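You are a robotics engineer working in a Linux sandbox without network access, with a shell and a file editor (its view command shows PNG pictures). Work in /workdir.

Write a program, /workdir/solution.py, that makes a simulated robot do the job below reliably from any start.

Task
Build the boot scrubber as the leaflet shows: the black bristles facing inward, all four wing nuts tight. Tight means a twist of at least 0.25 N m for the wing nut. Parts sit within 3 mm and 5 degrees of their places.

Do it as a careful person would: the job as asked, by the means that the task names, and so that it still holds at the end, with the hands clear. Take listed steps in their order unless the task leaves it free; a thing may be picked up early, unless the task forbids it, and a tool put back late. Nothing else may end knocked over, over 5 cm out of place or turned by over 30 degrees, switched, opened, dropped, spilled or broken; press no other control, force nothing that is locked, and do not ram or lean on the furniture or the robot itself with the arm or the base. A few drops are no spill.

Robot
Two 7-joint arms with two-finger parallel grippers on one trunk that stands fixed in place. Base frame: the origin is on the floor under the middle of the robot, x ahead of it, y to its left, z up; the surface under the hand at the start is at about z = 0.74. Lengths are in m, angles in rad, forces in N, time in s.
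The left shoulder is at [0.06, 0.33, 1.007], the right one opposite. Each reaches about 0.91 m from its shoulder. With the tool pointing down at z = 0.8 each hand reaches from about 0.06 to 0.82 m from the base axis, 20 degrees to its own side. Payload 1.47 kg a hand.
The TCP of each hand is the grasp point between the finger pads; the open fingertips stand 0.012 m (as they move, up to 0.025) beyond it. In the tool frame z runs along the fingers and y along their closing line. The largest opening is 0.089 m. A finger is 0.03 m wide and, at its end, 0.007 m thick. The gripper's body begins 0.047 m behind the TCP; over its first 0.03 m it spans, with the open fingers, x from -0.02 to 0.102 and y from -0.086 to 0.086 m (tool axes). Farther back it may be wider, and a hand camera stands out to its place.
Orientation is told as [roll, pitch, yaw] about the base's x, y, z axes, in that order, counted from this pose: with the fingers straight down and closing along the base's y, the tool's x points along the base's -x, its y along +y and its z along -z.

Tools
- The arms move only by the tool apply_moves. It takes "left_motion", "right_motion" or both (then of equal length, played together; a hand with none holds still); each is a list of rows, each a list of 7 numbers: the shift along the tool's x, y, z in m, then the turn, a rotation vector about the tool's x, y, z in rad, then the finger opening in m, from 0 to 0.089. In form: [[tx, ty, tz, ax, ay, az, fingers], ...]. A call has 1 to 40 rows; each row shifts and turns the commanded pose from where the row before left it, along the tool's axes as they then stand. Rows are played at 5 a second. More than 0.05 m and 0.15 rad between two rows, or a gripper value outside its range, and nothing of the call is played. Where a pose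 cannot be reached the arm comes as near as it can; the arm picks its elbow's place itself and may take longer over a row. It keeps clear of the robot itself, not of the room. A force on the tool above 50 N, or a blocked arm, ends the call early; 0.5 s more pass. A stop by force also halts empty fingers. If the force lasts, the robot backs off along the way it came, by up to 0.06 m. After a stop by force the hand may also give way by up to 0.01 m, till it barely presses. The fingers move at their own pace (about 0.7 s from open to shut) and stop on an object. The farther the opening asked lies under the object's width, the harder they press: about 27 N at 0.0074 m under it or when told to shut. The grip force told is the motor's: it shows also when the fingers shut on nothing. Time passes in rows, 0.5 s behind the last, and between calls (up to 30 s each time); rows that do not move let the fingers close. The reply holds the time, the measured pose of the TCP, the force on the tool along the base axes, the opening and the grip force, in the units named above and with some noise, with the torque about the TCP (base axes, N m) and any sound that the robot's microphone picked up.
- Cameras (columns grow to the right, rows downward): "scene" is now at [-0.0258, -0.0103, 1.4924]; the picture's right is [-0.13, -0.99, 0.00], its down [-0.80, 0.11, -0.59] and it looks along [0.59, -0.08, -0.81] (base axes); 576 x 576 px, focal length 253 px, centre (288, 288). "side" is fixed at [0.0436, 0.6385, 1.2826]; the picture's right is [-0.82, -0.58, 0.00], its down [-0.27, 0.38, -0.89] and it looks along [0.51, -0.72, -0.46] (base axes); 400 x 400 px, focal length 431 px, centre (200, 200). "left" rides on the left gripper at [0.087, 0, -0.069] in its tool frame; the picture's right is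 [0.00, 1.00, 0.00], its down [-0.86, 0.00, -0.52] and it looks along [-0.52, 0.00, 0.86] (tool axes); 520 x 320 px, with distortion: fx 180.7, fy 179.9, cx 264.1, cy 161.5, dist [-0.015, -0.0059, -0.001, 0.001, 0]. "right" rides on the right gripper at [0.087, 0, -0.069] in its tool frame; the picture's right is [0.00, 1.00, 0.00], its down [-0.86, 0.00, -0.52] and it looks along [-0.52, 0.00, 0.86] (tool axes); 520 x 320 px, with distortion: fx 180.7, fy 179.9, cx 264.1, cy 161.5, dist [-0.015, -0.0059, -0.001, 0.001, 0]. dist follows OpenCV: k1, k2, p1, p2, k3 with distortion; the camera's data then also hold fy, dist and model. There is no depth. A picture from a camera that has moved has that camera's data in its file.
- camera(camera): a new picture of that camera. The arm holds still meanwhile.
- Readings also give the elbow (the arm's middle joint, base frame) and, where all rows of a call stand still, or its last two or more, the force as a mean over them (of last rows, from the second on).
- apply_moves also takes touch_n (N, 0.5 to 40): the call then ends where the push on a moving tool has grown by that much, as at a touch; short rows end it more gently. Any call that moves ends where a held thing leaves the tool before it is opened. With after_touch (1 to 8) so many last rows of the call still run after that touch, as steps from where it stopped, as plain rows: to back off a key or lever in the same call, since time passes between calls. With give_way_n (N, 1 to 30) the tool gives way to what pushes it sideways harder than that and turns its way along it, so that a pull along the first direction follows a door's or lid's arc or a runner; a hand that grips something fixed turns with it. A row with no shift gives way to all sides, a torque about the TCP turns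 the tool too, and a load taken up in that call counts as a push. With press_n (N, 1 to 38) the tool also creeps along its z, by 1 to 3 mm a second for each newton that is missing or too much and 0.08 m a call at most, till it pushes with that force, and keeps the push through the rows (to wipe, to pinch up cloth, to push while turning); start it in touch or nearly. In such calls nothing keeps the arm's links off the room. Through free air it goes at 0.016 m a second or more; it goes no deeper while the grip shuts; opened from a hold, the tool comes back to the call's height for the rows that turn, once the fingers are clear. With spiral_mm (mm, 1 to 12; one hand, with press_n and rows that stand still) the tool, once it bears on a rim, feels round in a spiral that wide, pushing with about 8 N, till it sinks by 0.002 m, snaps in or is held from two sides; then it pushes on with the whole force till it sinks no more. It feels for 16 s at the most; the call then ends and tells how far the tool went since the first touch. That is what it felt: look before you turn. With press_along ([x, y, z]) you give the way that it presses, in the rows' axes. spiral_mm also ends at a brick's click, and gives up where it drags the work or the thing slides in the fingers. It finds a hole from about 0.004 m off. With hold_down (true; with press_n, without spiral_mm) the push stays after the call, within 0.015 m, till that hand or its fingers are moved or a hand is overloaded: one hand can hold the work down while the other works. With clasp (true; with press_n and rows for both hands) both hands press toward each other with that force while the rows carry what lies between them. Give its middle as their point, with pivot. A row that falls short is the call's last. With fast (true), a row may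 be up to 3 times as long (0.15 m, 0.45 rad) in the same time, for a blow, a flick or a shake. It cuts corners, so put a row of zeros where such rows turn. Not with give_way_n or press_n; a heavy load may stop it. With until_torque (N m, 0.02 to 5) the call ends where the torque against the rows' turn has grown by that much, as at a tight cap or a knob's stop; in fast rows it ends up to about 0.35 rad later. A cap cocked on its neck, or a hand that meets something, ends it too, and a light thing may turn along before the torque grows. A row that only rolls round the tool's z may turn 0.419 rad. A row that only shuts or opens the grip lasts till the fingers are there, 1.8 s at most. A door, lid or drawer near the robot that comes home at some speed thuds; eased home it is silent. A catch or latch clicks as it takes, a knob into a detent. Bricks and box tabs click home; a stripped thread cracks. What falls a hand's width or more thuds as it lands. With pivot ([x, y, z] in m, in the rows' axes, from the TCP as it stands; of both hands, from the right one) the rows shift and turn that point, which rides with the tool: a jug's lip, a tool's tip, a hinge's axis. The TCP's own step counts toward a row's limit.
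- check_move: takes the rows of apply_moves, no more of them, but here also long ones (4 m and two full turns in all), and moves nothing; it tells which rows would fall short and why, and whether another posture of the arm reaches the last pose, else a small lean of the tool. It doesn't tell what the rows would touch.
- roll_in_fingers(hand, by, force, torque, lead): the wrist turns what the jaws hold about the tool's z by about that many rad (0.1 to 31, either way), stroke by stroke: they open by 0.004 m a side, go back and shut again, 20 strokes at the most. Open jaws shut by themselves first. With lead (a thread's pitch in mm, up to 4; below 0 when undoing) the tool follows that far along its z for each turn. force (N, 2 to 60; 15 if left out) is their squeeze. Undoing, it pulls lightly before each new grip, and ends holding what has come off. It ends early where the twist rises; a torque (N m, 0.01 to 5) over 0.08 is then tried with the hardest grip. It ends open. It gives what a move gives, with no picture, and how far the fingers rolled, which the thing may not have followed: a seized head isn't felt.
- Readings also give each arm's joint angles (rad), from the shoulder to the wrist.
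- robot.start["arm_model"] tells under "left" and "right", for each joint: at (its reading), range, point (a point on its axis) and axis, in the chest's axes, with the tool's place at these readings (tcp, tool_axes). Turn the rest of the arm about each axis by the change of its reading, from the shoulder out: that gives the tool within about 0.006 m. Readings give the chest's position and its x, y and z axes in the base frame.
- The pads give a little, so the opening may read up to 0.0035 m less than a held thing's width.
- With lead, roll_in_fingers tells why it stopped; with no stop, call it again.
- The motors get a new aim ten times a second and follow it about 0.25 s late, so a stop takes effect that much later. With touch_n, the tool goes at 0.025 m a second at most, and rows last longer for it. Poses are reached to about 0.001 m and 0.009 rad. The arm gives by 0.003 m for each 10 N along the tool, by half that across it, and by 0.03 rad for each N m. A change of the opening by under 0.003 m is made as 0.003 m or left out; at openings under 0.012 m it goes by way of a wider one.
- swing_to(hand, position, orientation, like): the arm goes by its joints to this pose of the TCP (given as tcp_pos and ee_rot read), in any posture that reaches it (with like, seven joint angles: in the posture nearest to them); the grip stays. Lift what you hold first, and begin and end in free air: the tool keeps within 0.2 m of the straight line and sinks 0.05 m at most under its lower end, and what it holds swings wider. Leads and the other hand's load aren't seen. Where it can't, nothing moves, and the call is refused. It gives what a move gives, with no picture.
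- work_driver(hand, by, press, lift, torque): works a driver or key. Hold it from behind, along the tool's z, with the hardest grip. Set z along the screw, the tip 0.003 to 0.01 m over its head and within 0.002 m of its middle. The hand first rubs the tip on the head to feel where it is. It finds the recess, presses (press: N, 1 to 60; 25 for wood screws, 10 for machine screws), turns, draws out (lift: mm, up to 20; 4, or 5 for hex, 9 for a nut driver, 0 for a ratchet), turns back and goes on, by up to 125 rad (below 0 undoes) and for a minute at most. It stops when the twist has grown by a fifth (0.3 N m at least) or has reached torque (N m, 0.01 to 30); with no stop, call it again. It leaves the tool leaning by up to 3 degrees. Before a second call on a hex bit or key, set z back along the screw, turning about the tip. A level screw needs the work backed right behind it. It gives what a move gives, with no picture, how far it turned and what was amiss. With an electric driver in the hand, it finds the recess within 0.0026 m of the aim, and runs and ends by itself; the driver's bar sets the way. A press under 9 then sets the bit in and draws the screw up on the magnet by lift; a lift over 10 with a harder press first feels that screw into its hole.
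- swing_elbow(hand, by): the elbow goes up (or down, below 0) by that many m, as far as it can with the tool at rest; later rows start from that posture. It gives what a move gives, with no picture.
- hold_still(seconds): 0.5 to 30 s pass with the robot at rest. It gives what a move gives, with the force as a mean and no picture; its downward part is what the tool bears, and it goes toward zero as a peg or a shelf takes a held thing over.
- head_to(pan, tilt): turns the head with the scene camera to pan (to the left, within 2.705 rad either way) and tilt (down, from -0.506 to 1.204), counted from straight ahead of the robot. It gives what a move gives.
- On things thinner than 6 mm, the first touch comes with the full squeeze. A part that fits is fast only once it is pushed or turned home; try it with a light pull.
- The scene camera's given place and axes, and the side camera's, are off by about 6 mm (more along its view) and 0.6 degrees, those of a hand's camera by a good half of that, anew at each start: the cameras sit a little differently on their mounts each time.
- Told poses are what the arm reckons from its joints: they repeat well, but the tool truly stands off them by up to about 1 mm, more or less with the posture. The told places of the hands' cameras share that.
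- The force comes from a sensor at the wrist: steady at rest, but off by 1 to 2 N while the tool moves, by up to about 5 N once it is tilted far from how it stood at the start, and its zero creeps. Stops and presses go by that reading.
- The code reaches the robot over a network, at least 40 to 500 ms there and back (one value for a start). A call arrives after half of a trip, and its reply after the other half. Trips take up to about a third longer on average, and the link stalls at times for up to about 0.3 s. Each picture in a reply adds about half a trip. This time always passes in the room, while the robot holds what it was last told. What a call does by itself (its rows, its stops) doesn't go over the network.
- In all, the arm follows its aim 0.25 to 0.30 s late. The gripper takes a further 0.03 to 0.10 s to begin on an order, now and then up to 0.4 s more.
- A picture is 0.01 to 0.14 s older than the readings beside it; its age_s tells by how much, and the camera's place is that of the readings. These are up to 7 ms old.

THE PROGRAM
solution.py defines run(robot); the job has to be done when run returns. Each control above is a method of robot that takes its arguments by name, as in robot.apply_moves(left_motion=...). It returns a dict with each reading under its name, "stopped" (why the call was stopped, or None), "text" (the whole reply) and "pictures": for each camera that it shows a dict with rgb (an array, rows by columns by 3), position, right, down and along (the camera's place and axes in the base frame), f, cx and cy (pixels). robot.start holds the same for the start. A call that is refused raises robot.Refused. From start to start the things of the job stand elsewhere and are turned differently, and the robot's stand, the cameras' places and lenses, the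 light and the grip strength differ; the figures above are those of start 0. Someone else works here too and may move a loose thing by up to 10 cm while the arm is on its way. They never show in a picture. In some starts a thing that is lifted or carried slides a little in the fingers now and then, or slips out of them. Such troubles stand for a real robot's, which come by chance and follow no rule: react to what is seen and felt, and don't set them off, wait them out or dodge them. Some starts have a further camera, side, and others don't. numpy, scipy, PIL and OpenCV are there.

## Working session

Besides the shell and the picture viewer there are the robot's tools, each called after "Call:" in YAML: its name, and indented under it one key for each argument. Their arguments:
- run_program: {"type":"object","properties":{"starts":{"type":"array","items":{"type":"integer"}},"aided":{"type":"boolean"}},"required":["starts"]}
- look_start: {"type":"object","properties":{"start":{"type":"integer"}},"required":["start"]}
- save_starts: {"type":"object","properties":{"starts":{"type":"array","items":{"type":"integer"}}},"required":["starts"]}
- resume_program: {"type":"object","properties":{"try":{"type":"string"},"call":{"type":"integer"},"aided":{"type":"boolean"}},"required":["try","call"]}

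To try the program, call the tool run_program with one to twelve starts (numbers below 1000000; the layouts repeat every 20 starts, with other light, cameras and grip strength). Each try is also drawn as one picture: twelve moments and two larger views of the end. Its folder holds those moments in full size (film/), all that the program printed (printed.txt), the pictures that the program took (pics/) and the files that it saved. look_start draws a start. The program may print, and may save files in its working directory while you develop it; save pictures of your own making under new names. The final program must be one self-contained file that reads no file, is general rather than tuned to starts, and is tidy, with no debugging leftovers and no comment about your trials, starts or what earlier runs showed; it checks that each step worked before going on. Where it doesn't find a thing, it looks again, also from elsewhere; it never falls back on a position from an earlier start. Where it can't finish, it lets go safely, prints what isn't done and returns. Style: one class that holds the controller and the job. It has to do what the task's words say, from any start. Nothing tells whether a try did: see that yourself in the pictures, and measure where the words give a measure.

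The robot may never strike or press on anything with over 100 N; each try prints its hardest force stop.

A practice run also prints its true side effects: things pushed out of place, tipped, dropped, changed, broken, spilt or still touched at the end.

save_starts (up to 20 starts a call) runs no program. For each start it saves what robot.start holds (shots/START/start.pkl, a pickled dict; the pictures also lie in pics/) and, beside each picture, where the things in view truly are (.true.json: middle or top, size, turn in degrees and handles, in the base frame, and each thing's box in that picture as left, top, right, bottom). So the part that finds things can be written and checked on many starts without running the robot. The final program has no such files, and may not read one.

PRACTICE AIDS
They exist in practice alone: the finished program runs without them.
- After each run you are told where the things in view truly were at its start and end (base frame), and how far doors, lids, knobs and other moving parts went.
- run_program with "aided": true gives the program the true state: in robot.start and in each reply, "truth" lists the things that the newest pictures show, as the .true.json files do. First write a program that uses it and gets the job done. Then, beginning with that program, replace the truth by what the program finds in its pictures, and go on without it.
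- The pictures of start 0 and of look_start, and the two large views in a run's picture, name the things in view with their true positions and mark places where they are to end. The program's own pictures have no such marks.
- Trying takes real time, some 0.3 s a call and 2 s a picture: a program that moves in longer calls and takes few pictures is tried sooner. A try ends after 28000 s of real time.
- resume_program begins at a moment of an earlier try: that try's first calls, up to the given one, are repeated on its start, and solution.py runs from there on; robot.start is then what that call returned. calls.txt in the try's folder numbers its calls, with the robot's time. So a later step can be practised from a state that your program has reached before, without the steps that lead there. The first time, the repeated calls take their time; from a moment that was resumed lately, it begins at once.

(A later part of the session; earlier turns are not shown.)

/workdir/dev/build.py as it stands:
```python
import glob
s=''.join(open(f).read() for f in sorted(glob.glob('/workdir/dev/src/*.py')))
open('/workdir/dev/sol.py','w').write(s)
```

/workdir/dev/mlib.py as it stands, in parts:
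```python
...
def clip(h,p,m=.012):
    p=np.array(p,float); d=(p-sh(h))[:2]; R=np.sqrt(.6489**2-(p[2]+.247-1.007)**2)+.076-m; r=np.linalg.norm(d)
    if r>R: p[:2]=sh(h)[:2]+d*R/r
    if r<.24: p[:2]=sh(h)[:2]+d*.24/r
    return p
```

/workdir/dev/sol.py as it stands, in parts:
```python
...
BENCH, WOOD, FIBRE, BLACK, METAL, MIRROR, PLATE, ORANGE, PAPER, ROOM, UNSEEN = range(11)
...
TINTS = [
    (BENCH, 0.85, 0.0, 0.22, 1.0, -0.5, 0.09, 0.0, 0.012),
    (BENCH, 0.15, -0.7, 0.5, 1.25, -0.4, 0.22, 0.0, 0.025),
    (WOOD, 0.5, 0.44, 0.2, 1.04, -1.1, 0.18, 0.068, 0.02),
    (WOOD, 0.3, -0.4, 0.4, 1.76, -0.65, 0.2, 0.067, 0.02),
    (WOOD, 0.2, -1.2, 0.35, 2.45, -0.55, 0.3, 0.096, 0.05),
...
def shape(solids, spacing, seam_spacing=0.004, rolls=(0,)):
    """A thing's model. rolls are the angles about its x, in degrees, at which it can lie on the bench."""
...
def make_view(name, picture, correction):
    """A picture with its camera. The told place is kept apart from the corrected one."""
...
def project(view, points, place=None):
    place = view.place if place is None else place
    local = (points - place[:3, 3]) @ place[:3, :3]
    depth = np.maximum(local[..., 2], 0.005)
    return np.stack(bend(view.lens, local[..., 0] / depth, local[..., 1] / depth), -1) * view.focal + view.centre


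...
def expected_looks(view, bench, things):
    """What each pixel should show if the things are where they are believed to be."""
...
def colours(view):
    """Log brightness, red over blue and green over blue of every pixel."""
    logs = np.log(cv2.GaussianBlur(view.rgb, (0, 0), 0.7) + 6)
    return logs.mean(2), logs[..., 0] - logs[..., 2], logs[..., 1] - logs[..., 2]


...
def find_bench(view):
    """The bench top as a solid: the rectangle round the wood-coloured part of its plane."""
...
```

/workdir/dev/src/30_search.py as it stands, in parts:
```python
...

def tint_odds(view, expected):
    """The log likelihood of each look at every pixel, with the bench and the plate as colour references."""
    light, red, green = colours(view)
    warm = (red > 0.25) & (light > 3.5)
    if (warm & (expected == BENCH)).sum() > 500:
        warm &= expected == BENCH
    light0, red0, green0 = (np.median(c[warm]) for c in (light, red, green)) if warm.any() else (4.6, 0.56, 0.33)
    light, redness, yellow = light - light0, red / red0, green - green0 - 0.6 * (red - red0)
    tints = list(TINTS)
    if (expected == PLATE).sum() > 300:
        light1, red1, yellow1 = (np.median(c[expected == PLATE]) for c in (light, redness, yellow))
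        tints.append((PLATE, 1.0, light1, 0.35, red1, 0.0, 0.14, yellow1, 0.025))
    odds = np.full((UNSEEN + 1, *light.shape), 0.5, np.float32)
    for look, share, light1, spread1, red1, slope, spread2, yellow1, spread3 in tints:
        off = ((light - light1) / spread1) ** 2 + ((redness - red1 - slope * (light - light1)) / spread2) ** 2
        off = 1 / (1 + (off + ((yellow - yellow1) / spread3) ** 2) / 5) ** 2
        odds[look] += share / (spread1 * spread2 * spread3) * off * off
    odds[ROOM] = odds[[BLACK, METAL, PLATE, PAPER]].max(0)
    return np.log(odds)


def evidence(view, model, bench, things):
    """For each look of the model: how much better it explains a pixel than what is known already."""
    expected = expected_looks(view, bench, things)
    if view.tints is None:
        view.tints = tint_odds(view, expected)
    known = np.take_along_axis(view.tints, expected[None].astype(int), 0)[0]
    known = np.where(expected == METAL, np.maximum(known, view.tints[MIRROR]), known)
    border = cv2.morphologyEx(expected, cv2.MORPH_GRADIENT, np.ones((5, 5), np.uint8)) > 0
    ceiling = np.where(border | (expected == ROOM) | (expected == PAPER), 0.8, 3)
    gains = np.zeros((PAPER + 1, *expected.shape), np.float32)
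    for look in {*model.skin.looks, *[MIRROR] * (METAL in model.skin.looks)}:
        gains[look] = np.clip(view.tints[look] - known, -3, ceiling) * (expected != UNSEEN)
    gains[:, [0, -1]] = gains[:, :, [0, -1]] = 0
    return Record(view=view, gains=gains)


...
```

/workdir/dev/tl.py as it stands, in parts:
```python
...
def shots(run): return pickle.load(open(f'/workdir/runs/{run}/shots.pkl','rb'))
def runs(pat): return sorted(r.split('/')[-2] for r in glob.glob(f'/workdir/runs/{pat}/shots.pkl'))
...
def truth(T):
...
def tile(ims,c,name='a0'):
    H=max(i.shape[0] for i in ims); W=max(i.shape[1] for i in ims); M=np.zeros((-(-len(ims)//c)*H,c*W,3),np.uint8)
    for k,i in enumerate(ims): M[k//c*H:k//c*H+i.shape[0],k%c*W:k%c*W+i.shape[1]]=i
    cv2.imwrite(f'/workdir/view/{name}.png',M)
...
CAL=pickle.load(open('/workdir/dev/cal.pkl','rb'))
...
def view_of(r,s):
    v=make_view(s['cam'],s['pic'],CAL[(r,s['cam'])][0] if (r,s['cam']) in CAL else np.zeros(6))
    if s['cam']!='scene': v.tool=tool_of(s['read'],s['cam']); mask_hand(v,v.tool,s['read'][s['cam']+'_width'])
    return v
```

View /workdir/view/a0.png

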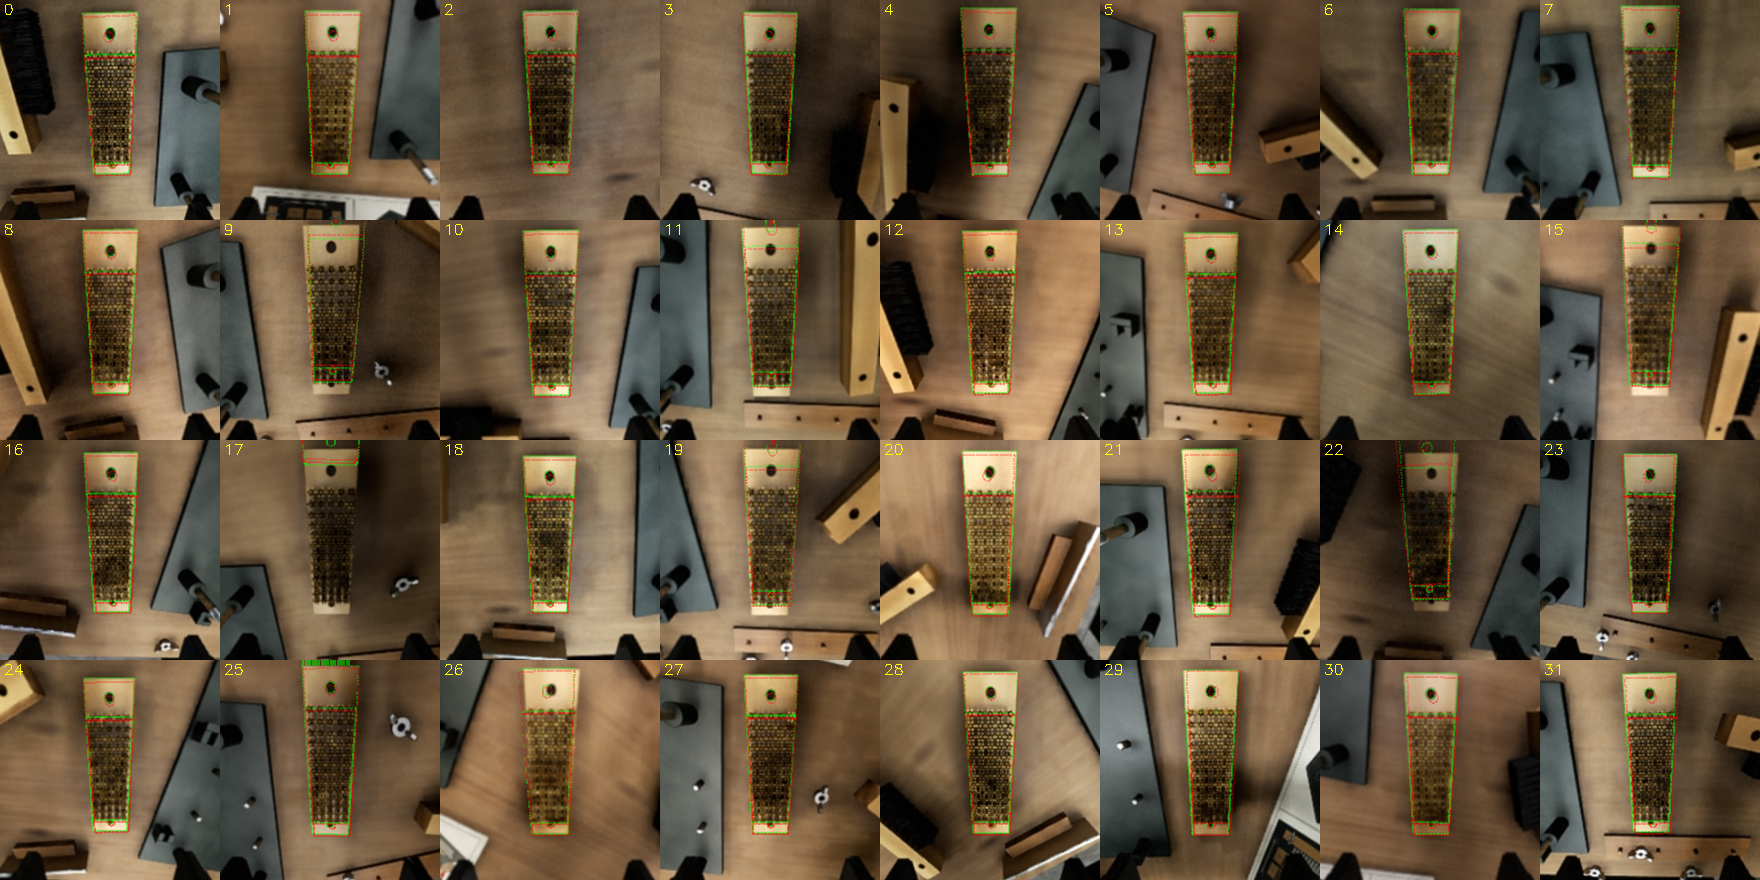

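```bash
cd /workdir/dev; cat > t_col2.py <<'E'
from tl import *
ims=[]
for r,kind,i in [('007_start22','sole brush',1),('007_start27','sole brush',0),('006_start6','sole brush',1),('007_start23','sole brush',1),('007_start21','side brush',1),('007_start33','side brush',1),('007_start36','side brush',1),('007_start22','mud bar',0)]:
    S=shots(r); bench=find_bench(make_view('scene',S[0]['pic'],np.zeros(6))); T=truth(S[0]['truth'])
    v=view_of(r,[s for s in S if s['tag']==kind][i]); ex=expected_looks(v,bench,T)
    light,red,green=colours(v); warm=(red>.25)&(light>3.5)&(ex==BENCH); l0,r0,g0=(np.median(c[warm]) for c in (light,red,green))
    y=green-g0-.6*(red-r0)
    ims+= [((v.rgb[...,::-1]/255)**.7*255).astype(np.uint8), cv2.applyColorMap(np.clip(red/r0*100,0,255).astype(np.uint8),cv2.COLORMAP_JET),cv2.applyColorMap(np.clip(y*1000+100,0,255).astype(np.uint8),cv2.COLORMAP_JET),cv2.applyColorMap((ex*23).astype(np.uint8),cv2.COLORMAP_JET)]
ims=[cv2.resize(i,None,fx=.85,fy=.85) for i in ims]
tile(ims,4)
E
python t_col2.py
```

```text
(no output)
```

View /workdir/view/a0.png

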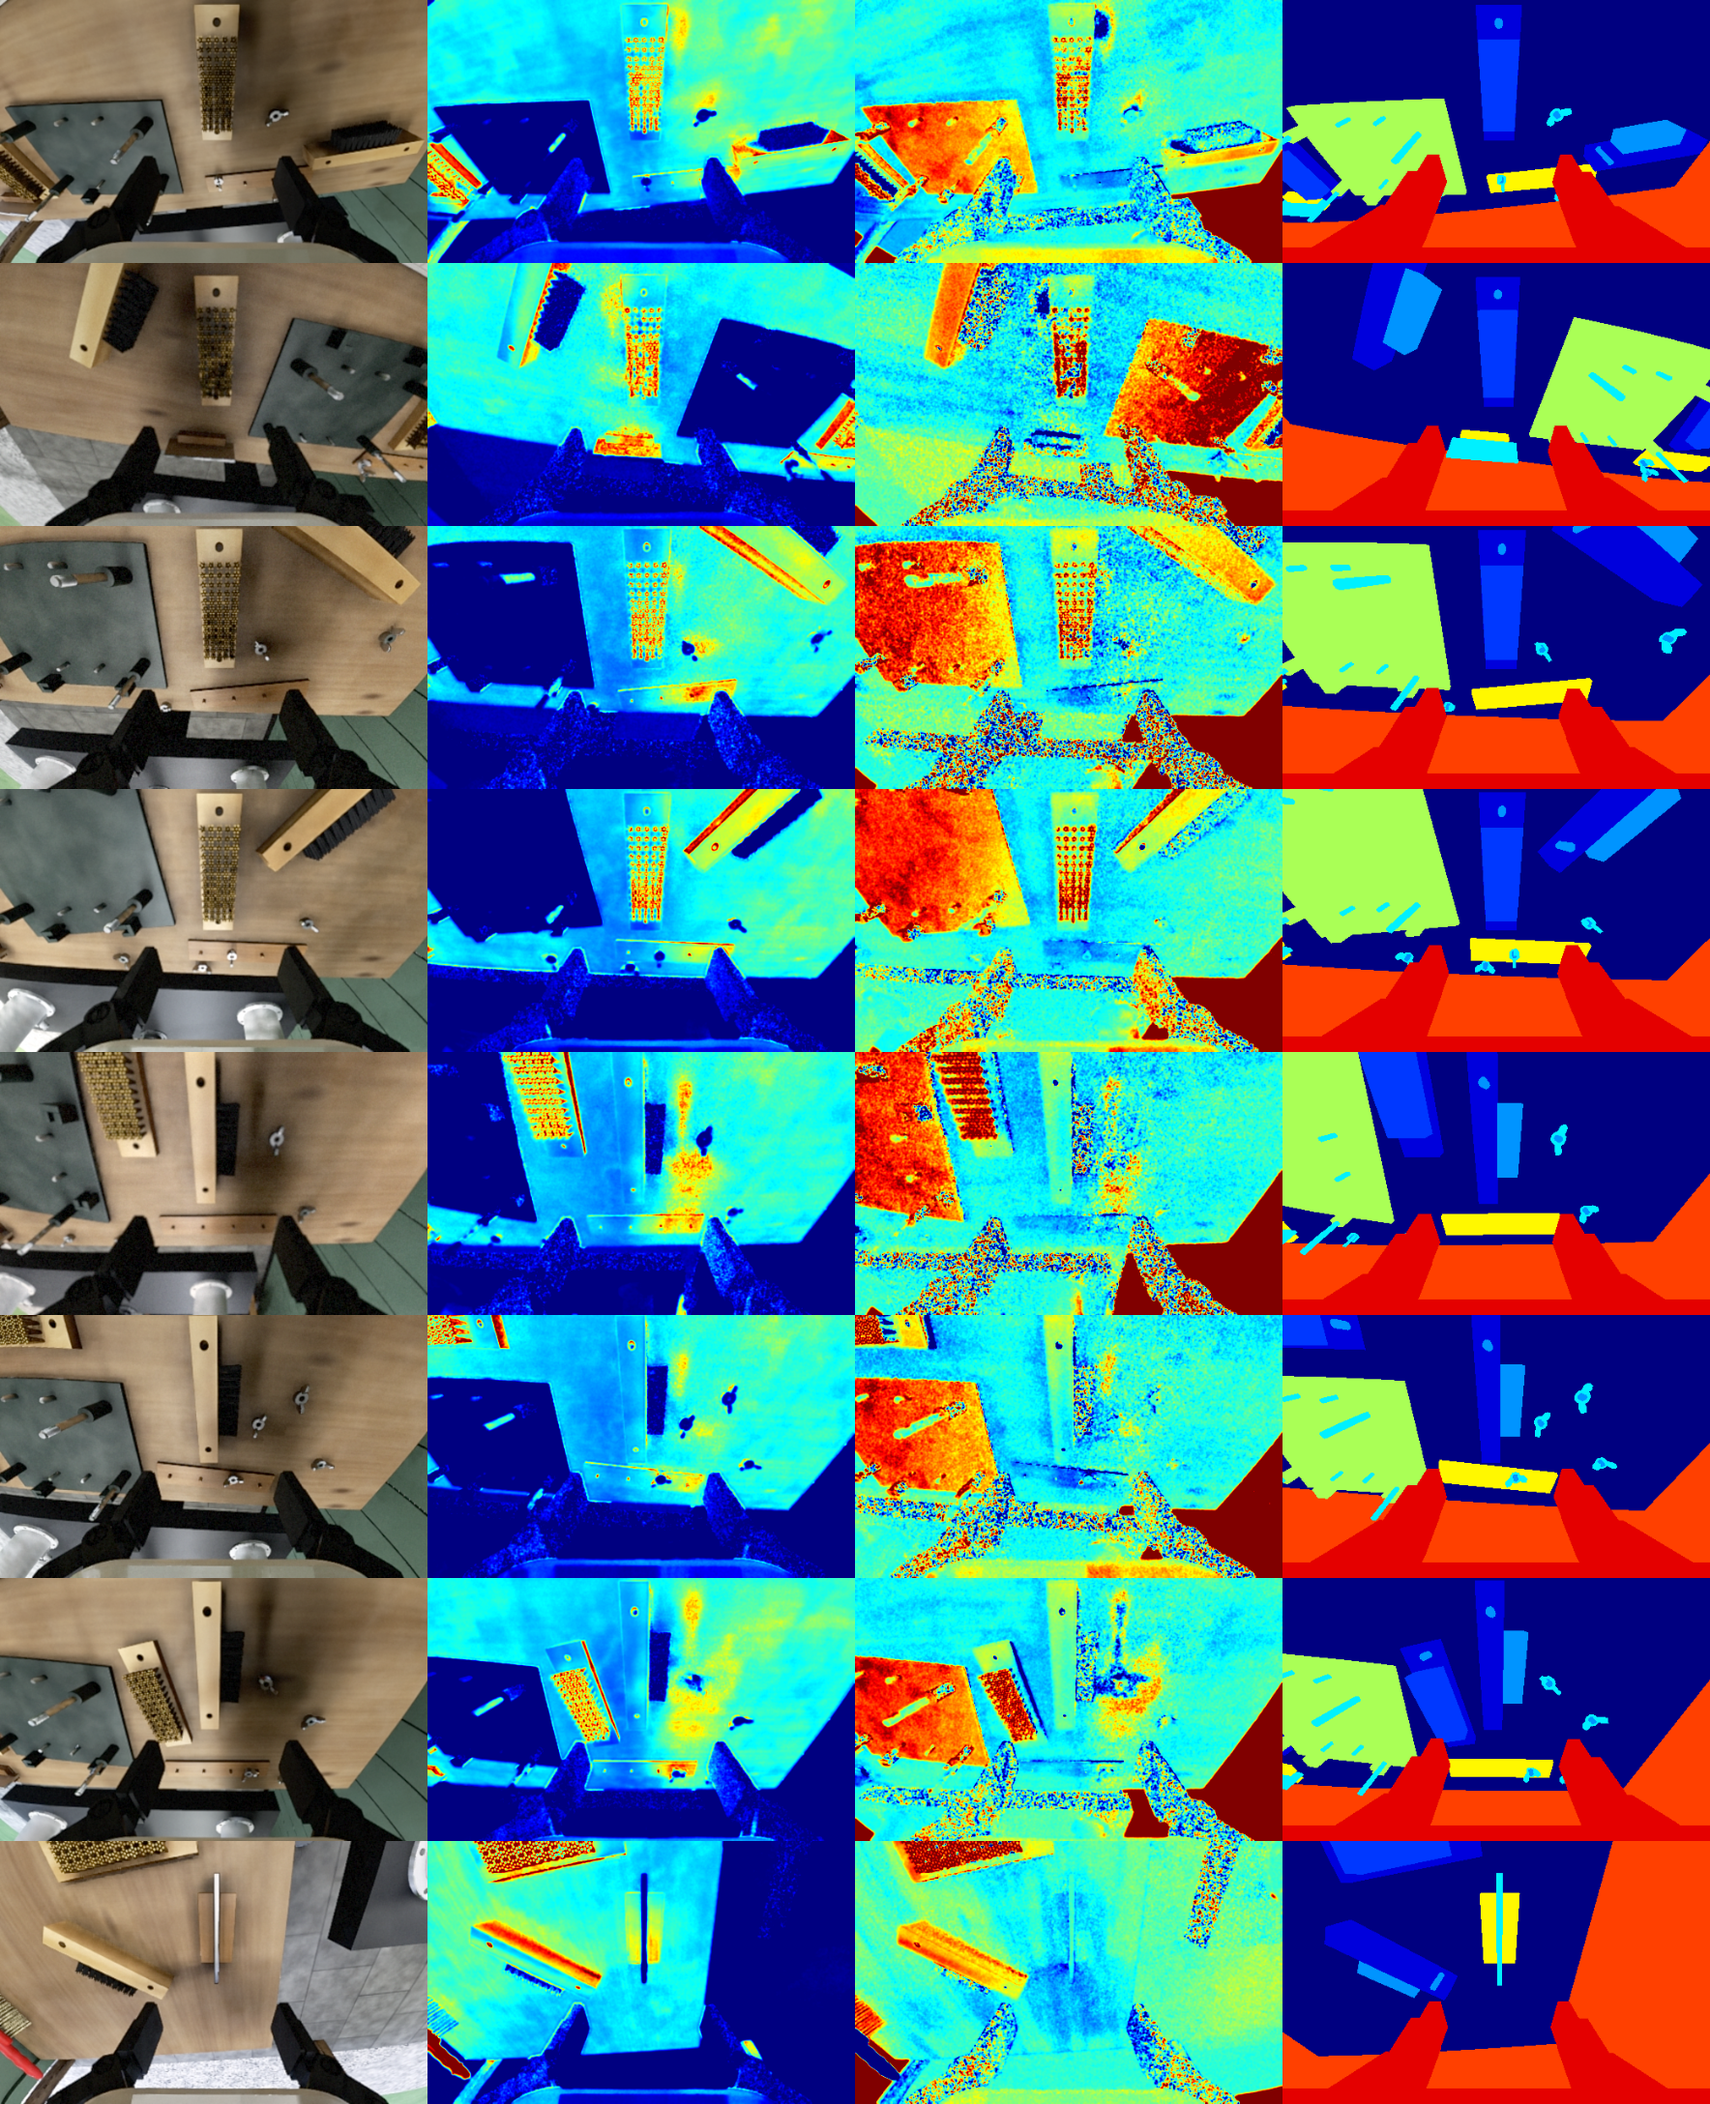

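```bash
cd /workdir/dev; python - <<'E'
s=open('src/30_search.py').read()
old=s[s.index('def tint_odds'):s.index('def evidence')]
new='''def against_bench(view, expected):
    """Brightness, redness and yellowness of every pixel, measured against the bench round it."""
    light, red, green = colours(view)
    warm = (red > 0.22) & (light > 3.0)
    if (warm & (expected == BENCH)).sum() > 500:
        warm &= expected == BENCH
    usual = []
    for values, fallback in ((light, 4.6), (red, 0.56), (green - 0.6 * red, 0.0)):
        middle = np.median(values[warm]) if warm.any() else fallback
        checker = np.indices(warm[4::8, 4::8].shape).sum(0) % 3 - 1
        coarse = np.where(warm[4::8, 4::8], values[4::8, 4::8], middle + checker * abs(middle - values[warm]).max(initial=0))
        usual.append(cv2.resize(ndimage.gaussian_filter(ndimage.median_filter(coarse, 13), 1.5).astype(np.float32), warm.shape[::-1]))
    return light - usual[0], red / np.maximum(usual[1], 0.25), green - 0.6 * red - usual[2]


def tint_odds(view, expected):
    """The log likelihood of each look at every pixel."""
    light, redness, yellow = against_bench(view, expected)
    tints = list(TINTS)
    if (expected == PLATE).sum() > 300:
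        light1, red1, yellow1 = (np.median(c[expected == PLATE]) for c in (light, redness, yellow))
        tints.append((PLATE, 1.0, light1, 0.35, red1, 0.0, 0.14, yellow1, 0.025))
    odds = np.full((UNSEEN + 1, *light.shape), 0.5, np.float32)
    for look, share, light1, spread1, red1, slope, spread2, yellow1, spread3 in tints:
        off = ((light - light1) / spread1) ** 2 + ((redness - red1 - slope * (light - light1)) / spread2) ** 2
        off = 1 / (1 + (off + ((yellow - yellow1) / spread3) ** 2) / 5) ** 2
        odds[look] += share / (spread1 * spread2 * spread3) * off * off
    odds[ROOM] = odds[[BLACK, METAL, PLATE, PAPER]].max(0)
    return np.log(odds)


'''
s=s.replace(old,new)
open('src/30_search.py','w').write(s)
E
cat > t_col3.py <<'E'
from tl import *
import collections
D=collections.defaultdict(list); rng=np.random.default_rng(0); bims=[]
for r in runs('00[67]*'):
    S=shots(r); sv=make_view('scene',S[0]['pic'],np.zeros(6)); bench=find_bench(sv); T=[t for t in truth(S[0]['truth']) if t.tilt<3]
    im=sv.rgb.astype(np.uint8)[...,::-1].copy(); cv2.polylines(im,[(project(sv,bench.corners[:4])).astype(np.int32)],True,(255,0,255)); bims.append(im[130:400])
    for t in T:
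        if t.kind=='frame': t.place=CAL[(r,'right')][1]
    for s in S[1::2]:
        v=view_of(r,s); now=[t for t in truth(s['truth']) if t.kind in('sole brush','side brush')] 
        ex=expected_looks(v,bench,T); F=against_bench(v,ex); L=np.log(v.rgb.mean(2)+20); tex=cv2.GaussianBlur(abs(L-cv2.GaussianBlur(L,(0,0),1.5)),(0,0),2.5)
        inner=cv2.morphologyEx(ex,cv2.MORPH_GRADIENT,np.ones((5,5),np.uint8))==0
        for look in (BENCH,WOOD,FIBRE,BLACK,ORANGE,PLATE):
            m=np.flatnonzero((ex==look)&inner)
            if len(m): i=rng.choice(m,min(200,len(m)//5+1)); D[look].append(np.c_[tuple(f.ravel()[i] for f in (*F,tex))])
D={k:np.vstack(v) for k,v in D.items()}; pickle.dump(D,open('col3.pkl','wb'))
col={BENCH:(120,120,120),WOOD:(0,255,255),FIBRE:(0,160,0),BLACK:(255,0,0),ORANGE:(0,100,255),PLATE:(255,255,0)}
out=[]
for a,b,ra,rb in ((0,1,(-3,1.5),(-.5,3)),(0,2,(-3,1.5),(-.1,.25)),(1,2,(-.5,3),(-.1,.25)),(0,3,(-3,1.5),(0,.25))):
    im=np.zeros((500,800,3),np.uint8)
    for k in D:
        for p in D[k][rng.choice(len(D[k]),3000)]:
            x=int((p[a]-ra[0])/(ra[1]-ra[0])*800); y=int(500-(p[b]-rb[0])/(rb[1]-rb[0])*500)
            if 0<=x<800 and 0<=y<500: im[y,x]=col[k]
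    out.append(cv2.dilate(im,np.ones((2,2))))
tile(out,2); tile(bims,3,'a1')
for k in D: print(k,np.percentile(D[k],[5,25,50,75,95],axis=0).T.round(3).tolist())
E
python t_col3.py
```

```text
0 [[-0.448, -0.083, 0.009, 0.084, 0.345], [0.112, 0.936, 0.988, 1.037, 1.13], [-0.017, -0.006, 0.001, 0.008, 0.024], [0.005, 0.008, 0.012, 0.017, 0.083]]
1 [[-1.427, -0.504, 0.364, 0.53, 0.715], [0.638, 0.92, 1.169, 1.798, 2.597], [0.016, 0.047, 0.064, 0.08, 0.117], [0.005, 0.018, 0.041, 0.076, 0.144]]
2 [[-1.734, -1.007, -0.671, -0.427, -0.108], [1.187, 1.554, 1.83, 2.133, 2.648], [-0.012, 0.082, 0.122, 0.157, 0.215], [0.075, 0.118, 0.159, 0.221, 0.337]]
3 [[-2.575, -2.165, -1.771, -1.373, -0.109], [-0.259, -0.034, 0.096, 0.478, 1.497], [-0.091, -0.03, -0.004, 0.025, 0.083], [0.031, 0.059, 0.086, 0.125, 0.209]]
7 [[-1.369, -0.273, -0.046, 0.122, 0.387], [0.87, 1.184, 1.429, 1.615, 2.054], [-0.049, -0.022, -0.009, 0.005, 0.025], [0.006, 0.012, 0.023, 0.068, 0.182]]
6 [[-2.014, -0.691, -0.469, -0.264, 0.003], [-0.389, -0.222, -0.123, -0.048, 0.12], [0.038, 0.062, 0.086, 0.112, 0.152], [0.006, 0.01, 0.016, 0.038, 0.141]]
```

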